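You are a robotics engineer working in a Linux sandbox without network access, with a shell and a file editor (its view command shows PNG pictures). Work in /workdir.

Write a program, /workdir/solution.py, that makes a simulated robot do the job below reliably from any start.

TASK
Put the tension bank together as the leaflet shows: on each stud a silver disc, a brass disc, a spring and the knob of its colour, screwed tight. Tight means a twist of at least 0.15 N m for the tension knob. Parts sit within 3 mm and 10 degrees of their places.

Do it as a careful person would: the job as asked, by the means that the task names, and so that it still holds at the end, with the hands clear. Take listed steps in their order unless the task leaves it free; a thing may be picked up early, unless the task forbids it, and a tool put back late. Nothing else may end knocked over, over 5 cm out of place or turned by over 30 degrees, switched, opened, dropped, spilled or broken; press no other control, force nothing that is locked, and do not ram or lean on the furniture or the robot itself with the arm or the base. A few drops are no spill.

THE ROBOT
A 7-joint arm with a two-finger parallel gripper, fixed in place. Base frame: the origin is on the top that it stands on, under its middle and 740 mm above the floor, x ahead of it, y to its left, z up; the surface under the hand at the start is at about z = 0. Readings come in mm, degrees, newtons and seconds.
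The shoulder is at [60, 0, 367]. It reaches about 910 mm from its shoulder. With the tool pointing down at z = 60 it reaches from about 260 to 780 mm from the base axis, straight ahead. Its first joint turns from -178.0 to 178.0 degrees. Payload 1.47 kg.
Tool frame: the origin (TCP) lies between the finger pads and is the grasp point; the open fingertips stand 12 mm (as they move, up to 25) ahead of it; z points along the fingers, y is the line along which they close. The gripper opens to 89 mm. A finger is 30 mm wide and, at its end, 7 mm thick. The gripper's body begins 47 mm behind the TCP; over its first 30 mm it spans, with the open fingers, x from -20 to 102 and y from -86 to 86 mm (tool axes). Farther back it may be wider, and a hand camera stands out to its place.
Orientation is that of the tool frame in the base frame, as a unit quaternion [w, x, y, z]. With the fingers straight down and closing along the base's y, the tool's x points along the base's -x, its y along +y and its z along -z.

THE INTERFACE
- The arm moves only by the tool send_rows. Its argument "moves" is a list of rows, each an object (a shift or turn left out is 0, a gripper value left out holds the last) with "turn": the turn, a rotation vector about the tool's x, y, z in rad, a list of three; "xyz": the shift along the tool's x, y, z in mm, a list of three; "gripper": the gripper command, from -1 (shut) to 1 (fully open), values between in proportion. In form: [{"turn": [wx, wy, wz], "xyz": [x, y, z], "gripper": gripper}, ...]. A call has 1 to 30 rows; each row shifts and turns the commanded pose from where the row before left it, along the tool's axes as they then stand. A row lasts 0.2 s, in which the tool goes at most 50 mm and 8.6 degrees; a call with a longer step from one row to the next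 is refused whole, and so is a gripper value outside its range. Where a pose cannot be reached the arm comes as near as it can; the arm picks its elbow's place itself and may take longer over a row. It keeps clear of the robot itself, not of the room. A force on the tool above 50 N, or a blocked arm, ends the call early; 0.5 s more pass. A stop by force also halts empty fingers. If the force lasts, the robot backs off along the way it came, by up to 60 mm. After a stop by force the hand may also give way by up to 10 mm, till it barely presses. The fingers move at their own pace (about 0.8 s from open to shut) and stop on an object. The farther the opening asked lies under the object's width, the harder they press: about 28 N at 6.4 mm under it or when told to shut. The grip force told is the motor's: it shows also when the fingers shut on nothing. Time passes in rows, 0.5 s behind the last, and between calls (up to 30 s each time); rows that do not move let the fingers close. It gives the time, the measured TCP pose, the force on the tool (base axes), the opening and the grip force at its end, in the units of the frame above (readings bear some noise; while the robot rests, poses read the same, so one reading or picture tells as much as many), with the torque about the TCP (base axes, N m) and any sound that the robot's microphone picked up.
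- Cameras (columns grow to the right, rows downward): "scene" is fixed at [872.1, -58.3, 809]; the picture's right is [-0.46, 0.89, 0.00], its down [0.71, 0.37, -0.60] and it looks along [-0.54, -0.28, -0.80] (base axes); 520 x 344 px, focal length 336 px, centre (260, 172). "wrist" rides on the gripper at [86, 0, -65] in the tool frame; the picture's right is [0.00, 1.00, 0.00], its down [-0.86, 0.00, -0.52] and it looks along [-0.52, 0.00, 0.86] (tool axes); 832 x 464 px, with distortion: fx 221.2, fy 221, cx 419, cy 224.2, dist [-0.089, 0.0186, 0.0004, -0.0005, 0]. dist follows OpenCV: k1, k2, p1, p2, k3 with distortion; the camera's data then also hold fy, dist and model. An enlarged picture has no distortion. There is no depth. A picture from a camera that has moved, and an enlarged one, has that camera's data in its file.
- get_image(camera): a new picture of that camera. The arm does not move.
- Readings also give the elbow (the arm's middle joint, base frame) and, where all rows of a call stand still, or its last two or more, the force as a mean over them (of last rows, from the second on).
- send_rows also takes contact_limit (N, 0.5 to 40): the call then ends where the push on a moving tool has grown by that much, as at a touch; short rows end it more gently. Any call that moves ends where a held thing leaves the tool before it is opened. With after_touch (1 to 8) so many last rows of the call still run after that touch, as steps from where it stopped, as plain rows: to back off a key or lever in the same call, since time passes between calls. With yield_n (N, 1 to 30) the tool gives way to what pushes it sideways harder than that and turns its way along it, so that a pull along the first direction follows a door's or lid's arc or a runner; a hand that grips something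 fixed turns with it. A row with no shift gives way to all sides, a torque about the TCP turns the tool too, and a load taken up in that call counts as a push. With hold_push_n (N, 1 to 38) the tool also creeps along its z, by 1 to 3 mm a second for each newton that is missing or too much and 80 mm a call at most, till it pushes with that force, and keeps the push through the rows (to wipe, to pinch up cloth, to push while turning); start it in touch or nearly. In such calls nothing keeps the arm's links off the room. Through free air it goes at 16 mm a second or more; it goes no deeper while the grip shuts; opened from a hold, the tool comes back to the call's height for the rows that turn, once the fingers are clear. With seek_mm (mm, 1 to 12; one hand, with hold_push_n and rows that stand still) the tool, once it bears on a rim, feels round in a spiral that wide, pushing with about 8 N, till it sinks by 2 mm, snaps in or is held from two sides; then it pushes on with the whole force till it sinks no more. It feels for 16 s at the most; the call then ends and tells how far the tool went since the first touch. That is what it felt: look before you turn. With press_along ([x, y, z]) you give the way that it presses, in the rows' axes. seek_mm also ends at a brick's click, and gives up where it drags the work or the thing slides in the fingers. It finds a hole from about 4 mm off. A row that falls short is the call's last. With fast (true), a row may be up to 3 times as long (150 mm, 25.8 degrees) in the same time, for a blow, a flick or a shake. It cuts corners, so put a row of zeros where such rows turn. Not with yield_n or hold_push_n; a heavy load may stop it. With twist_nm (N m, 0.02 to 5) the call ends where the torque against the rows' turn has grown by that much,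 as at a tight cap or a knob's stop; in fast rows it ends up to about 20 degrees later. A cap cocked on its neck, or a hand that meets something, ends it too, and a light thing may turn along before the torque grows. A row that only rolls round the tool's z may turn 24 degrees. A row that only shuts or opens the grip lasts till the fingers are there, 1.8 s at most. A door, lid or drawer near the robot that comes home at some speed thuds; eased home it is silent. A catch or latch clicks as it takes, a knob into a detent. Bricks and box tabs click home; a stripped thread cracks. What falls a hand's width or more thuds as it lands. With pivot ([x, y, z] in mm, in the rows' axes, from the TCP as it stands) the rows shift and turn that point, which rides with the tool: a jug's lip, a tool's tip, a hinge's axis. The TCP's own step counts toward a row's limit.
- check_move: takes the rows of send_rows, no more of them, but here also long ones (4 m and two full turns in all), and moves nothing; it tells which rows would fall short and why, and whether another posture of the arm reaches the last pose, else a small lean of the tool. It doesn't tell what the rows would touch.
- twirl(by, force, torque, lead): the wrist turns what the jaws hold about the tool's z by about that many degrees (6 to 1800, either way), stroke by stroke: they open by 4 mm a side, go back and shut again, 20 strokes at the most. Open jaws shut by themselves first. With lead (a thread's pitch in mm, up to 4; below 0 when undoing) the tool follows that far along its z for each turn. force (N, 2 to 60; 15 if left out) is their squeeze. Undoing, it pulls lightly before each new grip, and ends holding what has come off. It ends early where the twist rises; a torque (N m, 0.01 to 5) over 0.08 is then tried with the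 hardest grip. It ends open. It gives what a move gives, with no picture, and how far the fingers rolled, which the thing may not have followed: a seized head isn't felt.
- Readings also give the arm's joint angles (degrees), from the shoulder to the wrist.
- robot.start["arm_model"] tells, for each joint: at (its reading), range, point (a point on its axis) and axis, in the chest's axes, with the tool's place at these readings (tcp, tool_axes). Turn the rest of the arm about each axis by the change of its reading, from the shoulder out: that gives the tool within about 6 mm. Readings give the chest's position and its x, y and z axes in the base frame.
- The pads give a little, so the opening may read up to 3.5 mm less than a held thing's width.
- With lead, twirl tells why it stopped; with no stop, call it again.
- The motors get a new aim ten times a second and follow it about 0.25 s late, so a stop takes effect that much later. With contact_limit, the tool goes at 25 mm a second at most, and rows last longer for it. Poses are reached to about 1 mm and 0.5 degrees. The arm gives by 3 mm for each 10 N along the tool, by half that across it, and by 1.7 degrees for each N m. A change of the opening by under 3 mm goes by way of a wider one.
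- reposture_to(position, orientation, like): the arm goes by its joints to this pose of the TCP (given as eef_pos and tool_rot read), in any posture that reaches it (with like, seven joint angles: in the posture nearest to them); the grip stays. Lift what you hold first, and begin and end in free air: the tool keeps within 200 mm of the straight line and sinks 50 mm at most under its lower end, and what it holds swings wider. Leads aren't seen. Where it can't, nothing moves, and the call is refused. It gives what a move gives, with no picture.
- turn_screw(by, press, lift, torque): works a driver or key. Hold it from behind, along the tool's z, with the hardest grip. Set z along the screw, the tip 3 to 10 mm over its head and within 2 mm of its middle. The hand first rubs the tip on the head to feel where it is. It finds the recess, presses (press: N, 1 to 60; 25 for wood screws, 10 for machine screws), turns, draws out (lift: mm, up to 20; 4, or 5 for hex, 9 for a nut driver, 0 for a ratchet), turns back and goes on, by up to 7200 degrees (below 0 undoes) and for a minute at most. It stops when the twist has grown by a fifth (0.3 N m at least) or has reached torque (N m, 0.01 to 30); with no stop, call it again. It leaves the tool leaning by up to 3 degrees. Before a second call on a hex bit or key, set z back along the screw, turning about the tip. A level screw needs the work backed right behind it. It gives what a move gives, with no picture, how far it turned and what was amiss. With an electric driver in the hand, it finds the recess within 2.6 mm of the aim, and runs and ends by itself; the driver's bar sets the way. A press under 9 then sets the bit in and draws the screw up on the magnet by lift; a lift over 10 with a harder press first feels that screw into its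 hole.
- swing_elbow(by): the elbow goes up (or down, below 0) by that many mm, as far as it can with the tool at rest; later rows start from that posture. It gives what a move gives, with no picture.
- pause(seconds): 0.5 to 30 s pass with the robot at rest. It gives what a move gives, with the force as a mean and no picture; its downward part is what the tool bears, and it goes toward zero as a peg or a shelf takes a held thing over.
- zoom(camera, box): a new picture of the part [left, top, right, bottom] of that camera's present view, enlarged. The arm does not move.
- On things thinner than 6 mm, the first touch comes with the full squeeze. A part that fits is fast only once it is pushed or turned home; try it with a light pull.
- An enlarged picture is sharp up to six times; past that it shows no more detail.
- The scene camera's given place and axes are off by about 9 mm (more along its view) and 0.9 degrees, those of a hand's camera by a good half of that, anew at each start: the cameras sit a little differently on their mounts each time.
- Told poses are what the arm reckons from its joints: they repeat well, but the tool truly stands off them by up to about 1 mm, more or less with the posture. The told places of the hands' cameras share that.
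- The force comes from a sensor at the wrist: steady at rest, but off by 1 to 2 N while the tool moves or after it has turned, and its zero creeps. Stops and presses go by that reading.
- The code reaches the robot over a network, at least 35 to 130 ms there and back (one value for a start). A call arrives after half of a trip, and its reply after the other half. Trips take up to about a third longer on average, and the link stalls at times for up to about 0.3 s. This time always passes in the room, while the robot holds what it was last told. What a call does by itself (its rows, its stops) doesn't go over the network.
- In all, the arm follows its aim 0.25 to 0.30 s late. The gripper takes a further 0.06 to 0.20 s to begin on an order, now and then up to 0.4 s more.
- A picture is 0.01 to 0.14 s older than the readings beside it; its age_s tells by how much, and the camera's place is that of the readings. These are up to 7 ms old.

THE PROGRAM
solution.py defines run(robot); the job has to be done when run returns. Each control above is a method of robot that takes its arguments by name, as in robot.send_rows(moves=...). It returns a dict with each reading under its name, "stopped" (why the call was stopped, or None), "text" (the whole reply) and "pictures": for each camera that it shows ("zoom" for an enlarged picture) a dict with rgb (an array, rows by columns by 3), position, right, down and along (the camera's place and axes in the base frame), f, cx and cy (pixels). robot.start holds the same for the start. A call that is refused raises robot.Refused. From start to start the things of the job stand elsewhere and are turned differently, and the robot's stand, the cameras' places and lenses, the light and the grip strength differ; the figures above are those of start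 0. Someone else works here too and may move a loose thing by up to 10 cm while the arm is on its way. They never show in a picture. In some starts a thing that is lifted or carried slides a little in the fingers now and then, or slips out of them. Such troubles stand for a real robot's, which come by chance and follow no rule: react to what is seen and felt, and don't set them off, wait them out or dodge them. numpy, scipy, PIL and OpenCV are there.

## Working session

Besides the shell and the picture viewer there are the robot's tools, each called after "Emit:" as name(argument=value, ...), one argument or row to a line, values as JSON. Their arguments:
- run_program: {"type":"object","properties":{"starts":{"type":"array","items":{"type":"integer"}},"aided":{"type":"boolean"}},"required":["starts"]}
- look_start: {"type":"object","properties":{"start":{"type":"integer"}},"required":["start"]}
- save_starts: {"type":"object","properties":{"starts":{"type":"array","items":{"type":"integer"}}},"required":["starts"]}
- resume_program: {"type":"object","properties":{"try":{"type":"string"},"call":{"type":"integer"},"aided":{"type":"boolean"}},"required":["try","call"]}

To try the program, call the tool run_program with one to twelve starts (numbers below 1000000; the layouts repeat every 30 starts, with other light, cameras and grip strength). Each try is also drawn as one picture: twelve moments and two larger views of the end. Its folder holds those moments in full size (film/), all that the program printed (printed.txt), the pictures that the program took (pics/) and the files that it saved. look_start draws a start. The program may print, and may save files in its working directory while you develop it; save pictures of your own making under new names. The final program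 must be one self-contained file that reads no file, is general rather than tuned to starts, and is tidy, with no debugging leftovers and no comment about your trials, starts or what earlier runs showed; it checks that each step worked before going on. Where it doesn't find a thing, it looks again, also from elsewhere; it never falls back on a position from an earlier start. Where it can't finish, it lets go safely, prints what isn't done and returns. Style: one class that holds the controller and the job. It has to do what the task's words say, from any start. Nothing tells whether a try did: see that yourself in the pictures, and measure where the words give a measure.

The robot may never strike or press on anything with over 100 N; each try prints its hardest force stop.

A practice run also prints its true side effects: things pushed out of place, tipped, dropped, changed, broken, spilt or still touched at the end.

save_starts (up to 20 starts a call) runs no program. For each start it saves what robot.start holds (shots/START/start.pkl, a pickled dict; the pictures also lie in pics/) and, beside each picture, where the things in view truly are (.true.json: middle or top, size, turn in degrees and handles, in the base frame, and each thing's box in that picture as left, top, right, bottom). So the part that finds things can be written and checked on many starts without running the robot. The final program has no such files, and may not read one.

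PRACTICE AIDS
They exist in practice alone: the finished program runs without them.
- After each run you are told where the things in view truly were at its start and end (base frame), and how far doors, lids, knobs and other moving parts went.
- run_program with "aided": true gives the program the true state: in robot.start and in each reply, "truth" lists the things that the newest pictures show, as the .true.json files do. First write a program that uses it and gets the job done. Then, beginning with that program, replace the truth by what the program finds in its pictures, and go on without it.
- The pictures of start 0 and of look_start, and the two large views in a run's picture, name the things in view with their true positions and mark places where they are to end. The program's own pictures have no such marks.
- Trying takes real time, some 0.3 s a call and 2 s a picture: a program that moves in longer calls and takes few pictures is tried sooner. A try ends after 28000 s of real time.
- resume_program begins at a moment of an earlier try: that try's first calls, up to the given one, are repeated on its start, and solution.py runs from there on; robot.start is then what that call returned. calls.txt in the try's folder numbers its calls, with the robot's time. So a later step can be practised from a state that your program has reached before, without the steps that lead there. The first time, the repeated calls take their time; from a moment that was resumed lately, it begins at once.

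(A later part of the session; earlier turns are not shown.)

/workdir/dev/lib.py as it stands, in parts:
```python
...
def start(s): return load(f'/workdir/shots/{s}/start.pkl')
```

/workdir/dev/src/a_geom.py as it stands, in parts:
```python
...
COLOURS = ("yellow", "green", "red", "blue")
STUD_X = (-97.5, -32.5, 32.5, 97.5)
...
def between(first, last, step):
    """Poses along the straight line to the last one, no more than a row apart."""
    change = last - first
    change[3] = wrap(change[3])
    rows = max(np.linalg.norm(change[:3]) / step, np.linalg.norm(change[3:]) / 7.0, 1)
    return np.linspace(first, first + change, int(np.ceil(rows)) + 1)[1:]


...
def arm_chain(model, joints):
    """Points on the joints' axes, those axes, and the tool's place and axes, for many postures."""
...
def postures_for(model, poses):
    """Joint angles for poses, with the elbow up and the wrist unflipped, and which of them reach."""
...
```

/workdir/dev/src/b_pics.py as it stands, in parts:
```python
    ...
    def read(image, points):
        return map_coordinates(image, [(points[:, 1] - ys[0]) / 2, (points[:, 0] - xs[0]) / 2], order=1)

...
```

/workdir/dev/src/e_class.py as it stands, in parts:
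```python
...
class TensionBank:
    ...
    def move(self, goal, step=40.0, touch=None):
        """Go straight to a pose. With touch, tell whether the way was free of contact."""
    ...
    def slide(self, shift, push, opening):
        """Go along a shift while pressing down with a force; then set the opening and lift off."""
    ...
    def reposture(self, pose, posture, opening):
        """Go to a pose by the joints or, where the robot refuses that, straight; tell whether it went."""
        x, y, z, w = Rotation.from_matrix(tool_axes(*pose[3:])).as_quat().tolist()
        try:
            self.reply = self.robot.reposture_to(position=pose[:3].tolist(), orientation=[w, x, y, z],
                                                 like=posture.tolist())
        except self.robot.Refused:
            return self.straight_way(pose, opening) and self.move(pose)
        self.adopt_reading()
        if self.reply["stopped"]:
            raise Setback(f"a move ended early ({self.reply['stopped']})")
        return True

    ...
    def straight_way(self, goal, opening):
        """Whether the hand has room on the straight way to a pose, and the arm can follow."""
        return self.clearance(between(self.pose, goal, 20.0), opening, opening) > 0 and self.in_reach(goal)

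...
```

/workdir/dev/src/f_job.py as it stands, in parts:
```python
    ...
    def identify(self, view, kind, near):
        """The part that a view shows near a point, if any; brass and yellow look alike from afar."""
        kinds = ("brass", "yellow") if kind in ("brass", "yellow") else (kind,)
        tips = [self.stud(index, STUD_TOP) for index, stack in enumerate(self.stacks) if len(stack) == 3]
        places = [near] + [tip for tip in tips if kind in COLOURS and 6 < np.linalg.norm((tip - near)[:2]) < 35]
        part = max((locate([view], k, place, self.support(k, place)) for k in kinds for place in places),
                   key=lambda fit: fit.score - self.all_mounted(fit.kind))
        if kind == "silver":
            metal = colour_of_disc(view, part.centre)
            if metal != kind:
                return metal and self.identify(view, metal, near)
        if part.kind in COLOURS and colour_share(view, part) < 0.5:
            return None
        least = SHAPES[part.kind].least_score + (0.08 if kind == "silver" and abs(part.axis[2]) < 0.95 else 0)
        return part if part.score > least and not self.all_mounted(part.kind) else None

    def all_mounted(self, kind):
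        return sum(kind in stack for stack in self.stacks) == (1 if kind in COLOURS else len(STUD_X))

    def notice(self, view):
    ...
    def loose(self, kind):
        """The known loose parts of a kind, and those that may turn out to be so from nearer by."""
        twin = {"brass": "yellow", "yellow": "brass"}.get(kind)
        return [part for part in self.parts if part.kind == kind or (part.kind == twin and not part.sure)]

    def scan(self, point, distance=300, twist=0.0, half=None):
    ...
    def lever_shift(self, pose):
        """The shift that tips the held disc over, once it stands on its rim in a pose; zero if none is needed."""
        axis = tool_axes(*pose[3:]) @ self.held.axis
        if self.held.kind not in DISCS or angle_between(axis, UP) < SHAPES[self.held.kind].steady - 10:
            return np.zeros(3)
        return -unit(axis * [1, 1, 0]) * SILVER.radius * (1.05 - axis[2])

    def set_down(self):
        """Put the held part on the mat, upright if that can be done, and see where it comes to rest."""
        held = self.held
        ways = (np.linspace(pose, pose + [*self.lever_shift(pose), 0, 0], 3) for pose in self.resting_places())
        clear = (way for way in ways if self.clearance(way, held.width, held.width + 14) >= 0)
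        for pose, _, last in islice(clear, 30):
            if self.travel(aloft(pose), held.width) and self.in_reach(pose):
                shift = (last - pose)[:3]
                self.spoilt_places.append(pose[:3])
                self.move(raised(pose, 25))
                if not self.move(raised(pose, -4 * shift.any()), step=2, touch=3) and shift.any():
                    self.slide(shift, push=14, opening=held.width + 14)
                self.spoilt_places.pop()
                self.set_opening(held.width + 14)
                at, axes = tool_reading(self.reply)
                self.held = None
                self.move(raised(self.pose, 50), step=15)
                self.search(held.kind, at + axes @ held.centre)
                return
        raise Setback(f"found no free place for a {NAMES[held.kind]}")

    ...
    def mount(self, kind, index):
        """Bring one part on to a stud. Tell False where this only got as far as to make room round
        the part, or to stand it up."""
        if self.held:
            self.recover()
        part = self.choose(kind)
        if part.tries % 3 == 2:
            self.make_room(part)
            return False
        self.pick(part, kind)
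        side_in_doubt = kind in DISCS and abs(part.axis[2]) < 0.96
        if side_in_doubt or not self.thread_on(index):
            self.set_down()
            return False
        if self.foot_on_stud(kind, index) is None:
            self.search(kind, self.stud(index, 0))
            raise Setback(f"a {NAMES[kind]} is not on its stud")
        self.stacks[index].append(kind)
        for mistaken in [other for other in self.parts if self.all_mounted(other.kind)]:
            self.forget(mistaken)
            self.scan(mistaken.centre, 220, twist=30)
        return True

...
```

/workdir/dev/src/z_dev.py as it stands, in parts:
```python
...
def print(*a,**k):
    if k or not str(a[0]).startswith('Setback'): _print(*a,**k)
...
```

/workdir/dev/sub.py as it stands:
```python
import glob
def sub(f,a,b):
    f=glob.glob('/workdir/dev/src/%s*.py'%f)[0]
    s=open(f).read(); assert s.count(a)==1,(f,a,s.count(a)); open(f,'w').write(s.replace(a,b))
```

View /workdir/dev/m.png

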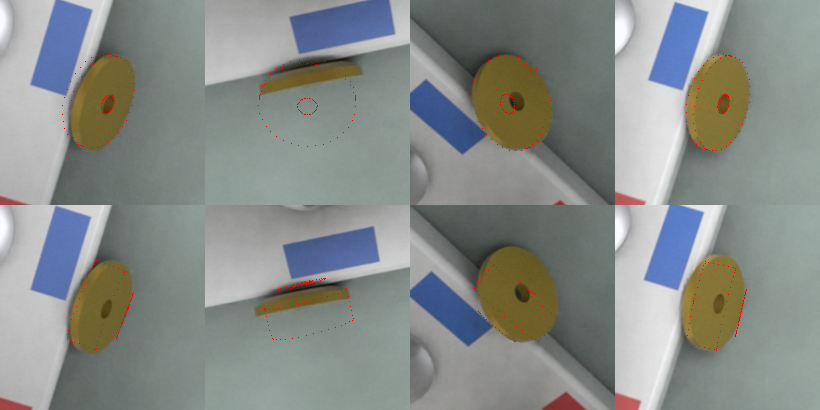

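```bash
cd /workdir; cp -r dev/src dev/src_030; cat > /tmp/e.py <<'E'
exec(open('/workdir/dev/sub.py').read())
sub('f_job','''    def all_mounted(self, kind):
        return sum(kind in stack for stack in self.stacks) == (1 if kind in COLOURS else len(STUD_X))
''','''    def wanted(self, kind):
        """How many parts of a kind are still to be mounted."""
        return (1 if kind in COLOURS else len(STUD_X)) - sum(kind in stack for stack in self.stacks)
''')
sub('f_job','key=lambda fit: fit.score - self.all_mounted(fit.kind))','key=lambda fit: fit.score - (not self.wanted(fit.kind)))')
sub('f_job','part.score > least and not self.all_mounted(part.kind) else None','part.score > least and self.wanted(part.kind) else None')
sub('f_job','if self.all_mounted(other.kind)]:','if not self.wanted(other.kind)]:')
sub('f_job','''        """The known loose parts of a kind, and those that may turn out to be so from nearer by."""
        twin = {"brass": "yellow", "yellow": "brass"}.get(kind)
        return [part for part in self.parts if part.kind == kind or (part.kind == twin and not part.sure)]
''','''        """The known loose parts of a kind, and look-alikes that are unchecked or too many of their own kind."""
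        twin = {"brass": "yellow", "yellow": "brass"}.get(kind)
        twins = sorted((part for part in self.parts if part.kind == twin),
                       key=lambda part: -part.score - abs(part.axis[2]) - part.sure)
        return ([part for part in self.parts if part.kind == kind]
                + [part for rank, part in enumerate(twins) if not part.sure or rank >= self.wanted(twin)])
''')
sub('f_job','self.slide(shift, push=14,','self.slide(shift, push=10,')
sub('f_job','SILVER.radius * (1.05 - axis[2])','SILVER.radius * (1 - axis[2])')
sub('e_class','''        """Go to a pose by the joints or, where the robot refuses that, straight; tell whether it went."""
''','''        """Go to a pose by the joints; tell whether it went. Where the robot refuses that, go straight,
        if the joints can follow that way without a leap."""
''')
sub('e_class','''            return self.straight_way(pose, opening) and self.move(pose)
''','''            postures, reached = postures_for(self.arm, between(self.pose, pose, 20.0))
            leap = np.abs(np.diff(postures, axis=0, prepend=[self.reply["joint angles"]])).max()
            return reached.all() and leap < 25 and self.straight_way(pose, opening) and self.move(pose)
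''')
E
python3 /tmp/e.py; grep -n "all_mounted" dev/src/*.py; export OMP_NUM_THREADS=1 OPENBLAS_NUM_THREADS=1; cat > dev/t_b.py <<'E'
exec(open('dev/dl.py').read())
arm=lib.start(0)['arm_model']
for q0,goal in (([-19,33,-1,107,1,39,0],[550.8,-180.1,120,-20,60]),([85,25,-10,118,-48,42,119],[182.5,579,120,78,60]),([-58,15,10,142,69,17,-112],[259,-339,136,-60,25]),([35,24,-1,122,-13,40,-49],[569,229,120,24,60])):
    q0=np.array(q0,float); _,_,at,ax=arm_chain(arm,q0[None]); cl,cam=ax[0][:,1],ax[0][:,0]
    p=np.r_[at[0],np.degrees(np.arctan2([cl[0],cam[2]],[-cl[1],-ax[0][2,2]]))]
    P,r=postures_for(arm,between(p,np.array(goal,float),20.)); print(p.round(),r.all(),np.abs(np.diff(P,axis=0,prepend=[q0])).max())
E
python3 dev/t_b.py; grep -B3 -A1 REFUSED runs/030_start121/log.txt | cut -c1-150
```

```text
[ 590. -192.  126.  -21.    1.] True 12.583982430125062
[281. 484. 162.  -5.  35.] True 63.191382654514676
[ 356. -317.  116.   -2.   25.] True 79.85311901783496
[467. 246. 121.  93. -10.] True 23.298689940868904
```

```bash
cd /workdir; sed -i 's/reached.all() and leap < 25/reached.all() and leap < 16/' dev/src/e_class.py; cat dev/mk.sh; bash dev/mk.sh; wc solution.py; python3 -m py_compile solution.py && echo ok; python3 -m pyflakes solution.py 2>/dev/null; awk 'length>118' solution.py | wc -l; cat dev/src/b_pics.py dev/src/c_fit.py
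```

```text
cd /workdir; cat dev/src/{a_geom,b_pics,c_fit,d_find,e_class,f_job}.py ${1:+dev/src/$1.py} > solution.py; python3 -c "import solution"; python3 -m pyflakes solution.py 2>/dev/null; date
 1649 10154 85876 solution.py
ok
0
# ---------------------------------------------------------------- pictures

def view_of(picture):
    """A picture with its camera as told; "clear" marks the pixels that the hand leaves free."""
    told = np.array([picture["right"], picture["down"], picture["along"]], float).T
    rgb = np.asarray(picture["rgb"], np.float32)
    return Record(rgb=rgb, clear=np.ones(rgb.shape[:2], np.float32),
                  origin=np.array(picture["position"], float),
                  axes=Rotation.from_matrix(told).as_matrix(),
                  focal=np.array([picture["f"], picture.get("fy", picture["f"])], float),
                  middle=np.array([picture["cx"], picture["cy"]], float),
                  dist=picture.get("dist"))


def project(view, points):
    local = (points - view.origin) @ view.axes
    flat = local[..., :2] / np.maximum(local[..., 2:], 1e-3)
    if view.dist is not None:
        k1, k2, p1, p2, k3 = view.dist
        x, y = np.moveaxis(np.clip(flat, -5, 5), -1, 0)
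        r2 = x * x + y * y
        gain = np.maximum(1 + r2 * (k1 + r2 * (k2 + r2 * k3)), 0.6)
        flat = np.stack([x * gain + 2 * p1 * x * y + p2 * (r2 + 2 * x * x),
                         y * gain + 2 * p2 * x * y + p1 * (r2 + 2 * y * y)], -1)
    return flat * view.focal + view.middle


def blur(image, sigma):
    return cv2.GaussianBlur(image, (0, 0), sigma)


def disc(radius):
    return cv2.getStructuringElement(cv2.MORPH_ELLIPSE, (2 * radius + 1, 2 * radius + 1))


def resample(view, points):
    """What a view shows at a grid of points, and where it shows anything."""
    pixels = np.clip(project(view, points), -9, 9999).astype(np.float32)
    clear = cv2.remap(view.clear, pixels, None, cv2.INTER_LINEAR) > 0.99
    steps = np.linalg.norm(np.diff(pixels, axis=1), axis=-1)[clear[:, 1:]]
    smooth = blur(view.rgb, 0.4 * max(np.median(steps), 1)) if steps.size else view.rgb
    return cv2.remap(smooth, pixels, None, cv2.INTER_LINEAR, borderMode=cv2.BORDER_REPLICATE), clear


def level_grid(xs, ys, height):
    return np.stack(np.broadcast_arrays(xs[None, :], ys[:, None], height), -1).astype(float)


def brightness(rgb):
    return np.log(rgb.mean(-1) + 6)


def tint(rgb):
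    """Colour without brightness as a complex number: its angle is the hue, red at zero."""
    r, g, b = np.moveaxis(rgb / (rgb.mean(-1, keepdims=True) + 10), -1, 0)
    return (r - (g + b) / 2) + 1j * np.sqrt(0.75) * (g - b)


HUES = {"red": 0.0, "yellow": 48.0, "brass": 49.0, "green": 135.0, "blue": 220.0}


def colour_strength(tints, name):
    """How strongly tints show the named colour."""
    seen = tints * np.exp(-1j * np.radians(HUES[name]))
    return np.maximum(seen.real - 1.5 * np.abs(seen.imag), 0).astype(np.float32)


def peaks(score, least, radius):
    """Row and column of the local maxima of a map, the highest first."""
    rows, columns = np.nonzero((score >= cv2.dilate(score, disc(radius))) & (score > least))
    order = np.argsort(-score[rows, columns])
    return list(zip(rows[order], columns[order]))


def spot_bank(view, near=None):
    """The frame of the best row of four labels on a bright plate, if there is one. The leaflet
    shows such a row too, so a bank that has been seen before is sought near that frame only."""
    xs, ys = np.arange(-300.0, 900, 2), np.arange(-800.0, 800, 2)
    grid = level_grid(xs, ys, PLATE_TOP)
    rgb, clear = resample(view, grid)
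    tints = tint(rgb) - tint(cv2.medianBlur(rgb.astype(np.uint8), 21).astype(np.float32))
    maps = [blur(colour_strength(tints, name) * clear, 1.5) for name in COLOURS]
    light = blur(brightness(rgb), 2)

    def read(image, points):
        return map_coordinates(image, [(points[:, 1] - ys[0]) / 2, (points[:, 0] - xs[0]) / 2], order=1)

    best, best_score = None, 0.14
    yellows, blues = ([grid[p] for p in peaks(m, 0.08, 5)[:40]] for m in (maps[0], maps[3]))
    for yellow in yellows:
        for blue in blues:
            if abs(np.linalg.norm(blue - yellow) - np.ptp(STUD_X)) > 14:
                continue
            yaw = direction(blue - yellow)
            bank = Record(origin=(yellow + blue) / 2 - turned(yaw) @ LABELS.mean(0), yaw=yaw)
            if near and (np.linalg.norm(bank.origin - near.origin) > 120 or abs(wrap(yaw - near.yaw)) > 35):
                continue
            row = np.linspace(yellow, blue, 4)
            colours = min(read(m, row)[i] for i, m in enumerate(maps))
            plate, before, behind = (np.median(read(light, to_room(bank, LABELS + [0, y, 0]))) for y in (20, -35, 95))
            score = colours * np.clip((plate - max(before, behind)) / 0.3, 0, 1)
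            if score > best_score:
                best, best_score = bank, score
    return best


def spot_labels(view, bank, slack):
    """Middles, by stud, of the labels that are near their places and whole to within slack."""
    steps = np.arange(-22 - 3.5 * slack, 22 + 3.5 * slack, 0.25)
    label_pixels = int(np.prod(LABEL_SIZE) / 0.25 ** 2)
    seen = {}
    for index, name in enumerate(COLOURS):
        grid = to_room(bank, level_grid(steps, steps, 0.0) + LABELS[index])
        rgb, clear = resample(view, grid)
        strength = blur(colour_strength(tint(rgb), name) * clear, 1.0)
        level = max(np.sort(strength, axis=None)[-int(0.4 * label_pixels)], 0.2)
        count, blobs, stats, _ = cv2.connectedComponentsWithStats((strength > level / 2).astype(np.uint8))
        for blob in range(1, count):
            length, depth, area = stats[blob, 2:] * [0.25, 0.25, 0.25 ** 2]
            inside = blobs == blob
            if (np.allclose((length, depth), LABEL_SIZE, atol=slack) and area > (0.93 - 0.03 * slack) * length * depth
                    and clear[cv2.dilate(inside.astype(np.uint8), disc(4)) > 0].all()):
                seen[index] = grid[inside].mean(0)
    return seen


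# ---------------------------------------------------------------- outlines

def edge_field(rgb, sigma):
    """Edges as complex numbers: size near 1 on any clear edge, angle twice that of its normal."""
    logs = blur(np.log(rgb + 12), sigma)
    slope = (cv2.Sobel(logs, -1, 1, 0) + 1j * cv2.Sobel(logs, -1, 0, 1)) * (sigma / 8)
    field = np.mean(slope ** 2, -1)
    size = np.abs(field).astype(np.float32)
    return (field / (cv2.dilate(size, disc(int(2 * sigma) + 1)) + 0.02 ** 2)).astype(np.complex64)


def blur_field(field, sigma):
    return blur(field.real, sigma) + 1j * blur(field.imag, sigma)


def likeness(rgb, kind):
    """A map that is higher on a part of this kind than round it; silver has no such look."""
    if kind == "silver":
        return None
    if kind == "spring":
        return -brightness(rgb)
    return 2 * colour_strength(tint(rgb), kind)


def close_up(view, centre, kind, scale=3.0, half=34):
    """A small picture aimed at a point, with a coarse and a fine map of what outlines show."""
    distance = np.linalg.norm(centre - view.origin)
    along = (centre - view.origin) / distance
    right = unit(np.cross(view.axes[:, 1], along))
    axes = np.column_stack([right, np.cross(along, right), along])
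    steps = np.arange(-half * scale, half * scale + 1) / scale
    rgb, clear = resample(view, level_grid(steps, steps, distance) @ axes.T + view.origin)
    grain = max(1.0, 0.6 * scale * distance / view.focal[0])
    edges, look = edge_field(rgb, grain), likeness(rgb, kind)
    if look is not None:
        look = cv2.morphologyEx(blur(look, 0.7), cv2.MORPH_CLOSE, disc(int(1.3 * scale)))
    levels = [Record(edges=1.8 * blur_field(edges, 0.8 * scale), reach=1.8 * scale,
                     look=None if look is None else blur(look, 0.8 * scale)),
              Record(edges=edges, reach=max(0.5 * scale, grain), look=look)]
    return Record(rgb=rgb, clear=clear, levels=levels, origin=view.origin, axes=axes, dist=None,
                  focal=scale * distance, middle=half * scale)


def outline(shape, centres, axes, eye, count=36):
    """Points, tangents and lengths along the edges that parts show to an eye, and which of
    them lie on the silhouette. Hidden points have no length."""
    sight = eye - centres
    height = dot(sight, axes)
    aside = sight - height * axes + 1e-3
    spread = np.linalg.norm(aside, axis=-1, keepdims=True)
    frames = np.stack([aside / spread, np.cross(axes, aside / spread), axes], 1)
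    profile = np.array(shape.profile, float)
    normals = unit(np.diff(profile, axis=0)) @ [[0, -1], [1, 0]]
    turn = np.linspace(0, 2 * np.pi, count, endpoint=False) + np.zeros_like(height)
    cos, sin = np.cos(turn), np.sin(turn)
    facing = [n[0] * (spread * cos - r) + n[1] * (height - h) > 0 for n, (r, h) in zip(normals, profile)]
    pieces, step = [], 2 * np.pi * shape.radius / count
    for (r, h), below, above in zip(profile, facing[:1] + facing, facing + facing[-1:]):
        pieces.append(([r * cos, r * sin, h + 0 * cos], [-step * sin, step * cos, 0 * cos],
                       below | above, below ^ above))
    (r0, h0), (r1, h1), normal = profile[-3], profile[-2], normals[-2]
    graze = (r0 - normal[1] * (height - h0) / normal[0]) / spread
    share = np.tile((np.arange(6) + 0.5) / 6, 2)
    cos = np.clip(graze, -1, 1) + 0 * share
    sin = np.sqrt(1 - cos ** 2) * np.repeat([1, -1], 6)
    r, h, shown = r0 + share * (r1 - r0), h0 + share * (h1 - h0), np.abs(cos) < 1
    pieces.append(([r * cos, r * sin, h + 0 * cos],
                   [(r1 - r0) / 6 * cos, (r1 - r0) / 6 * sin, (h1 - h0) / 6 + 0 * cos], shown, shown))
    points, tangents, shown, silhouette = (np.concatenate(column, -1) for column in zip(*pieces))
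    return (np.moveaxis(points, 0, -1) @ frames + centres[:, None],
            np.moveaxis(tangents, 0, -1) @ frames, shown, silhouette)


def pick_pixels(image, pixels):
    """Values of an image at pixels given as complex numbers."""
    columns, rows = pixels.real.astype(np.float32), pixels.imag.astype(np.float32)
    if np.iscomplexobj(image):
        return pick_pixels(image.real, pixels) + 1j * pick_pixels(image.imag, pixels)
    return cv2.remap(np.ascontiguousarray(image, np.float32), columns, rows, cv2.INTER_LINEAR)


def agreement(patch, level, shape, centres, axes):
    """How well a close-up bears out each of many placings of a part, from 0 to about 1."""
    points, tangents, shown, silhouette = outline(shape, centres, axes, patch.origin)
    pixels, ends, middles = (project(patch, p) @ [1, 1j] for p in (points, points + tangents, centres))
    length = np.abs(ends - pixels) * shown + 1e-6
    normals = 1j * (ends - pixels) / (np.abs(ends - pixels) + 1e-6)
    weight = length * pick_pixels(patch.clear, pixels)
    maps = patch.levels[level]

    def mean(values, chosen):
        seen = np.sum(weight * chosen, 1)
        return np.sum(weight * chosen * values, 1) / np.maximum(seen, 0.55 * np.sum(length * chosen, 1))

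    score = mean((pick_pixels(maps.edges, pixels) * np.conj(normals) ** 2).real, shown)
    if maps.look is None:
        return score
    outward = maps.reach * normals * np.sign(((pixels - middles[:, None]) * np.conj(normals)).real)
    contrast = pick_pixels(maps.look, pixels - outward) - pick_pixels(maps.look, pixels + outward)
    return 0.6 * score + 0.4 * mean(np.tanh(contrast / 0.7), silhouette)


def refine(rate, mean, spread, rounds=10, crowd=160):
    """Climb to a high rating by drawing round the best guesses so far."""
    random = np.random.default_rng(0)
    mean, scatter = np.array(mean, float), np.diag(np.square(spread)).astype(float)
    for _ in range(rounds):
        guesses = random.multivariate_normal(mean, scatter, crowd)
        guesses[0] = mean
        best = guesses[np.argsort(-rate(guesses))[:crowd // 8]]
        scatter = 0.3 * scatter + 0.7 * (best - mean).T @ (best - mean) / len(best)
        mean = best.mean(0)
    return mean, float(rate(mean[None])[0])


def new_part(kind, centre, axis, score):
    return Record(kind=kind, centre=centre, axis=axis, score=score, sure=False, tries=0, failed_headings=[])


def fit_part(patches, kind, centre, axis, shift, lean, trust=0.0):
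    """The placing of a part near a guess that best suits the close-ups.

    shift (x, y, z) and lean tell how far off the guess may be, trust what leaving it costs."""
    sideways = square_to(axis)
    spread = np.array([*shift, np.radians(lean), np.radians(lean)]) + 1e-4

    def placings(changes):
        return centre + changes[:, :3], unit(axis + changes[:, 3:] @ sideways)

    def rate(changes, level):
        scores = [agreement(patch, level, SHAPES[kind], *placings(changes)) for patch in patches]
        strays = (changes / spread) ** 2
        return np.mean(scores, 0) - trust * np.log1p(strays).sum(1) - 0.02 * np.maximum(strays[:, 3:].sum(1) - 7, 0)

    rough, _ = refine(lambda changes: rate(changes, 0), np.zeros(5), spread, rounds=6)
    fine, score = refine(lambda changes: rate(changes, 1), rough, np.minimum(spread, [.6, .6, 1, .08, .08]))
    centres, axes = placings(fine[None])
    return new_part(kind, centres[0], axes[0], score)


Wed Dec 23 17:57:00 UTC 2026
```

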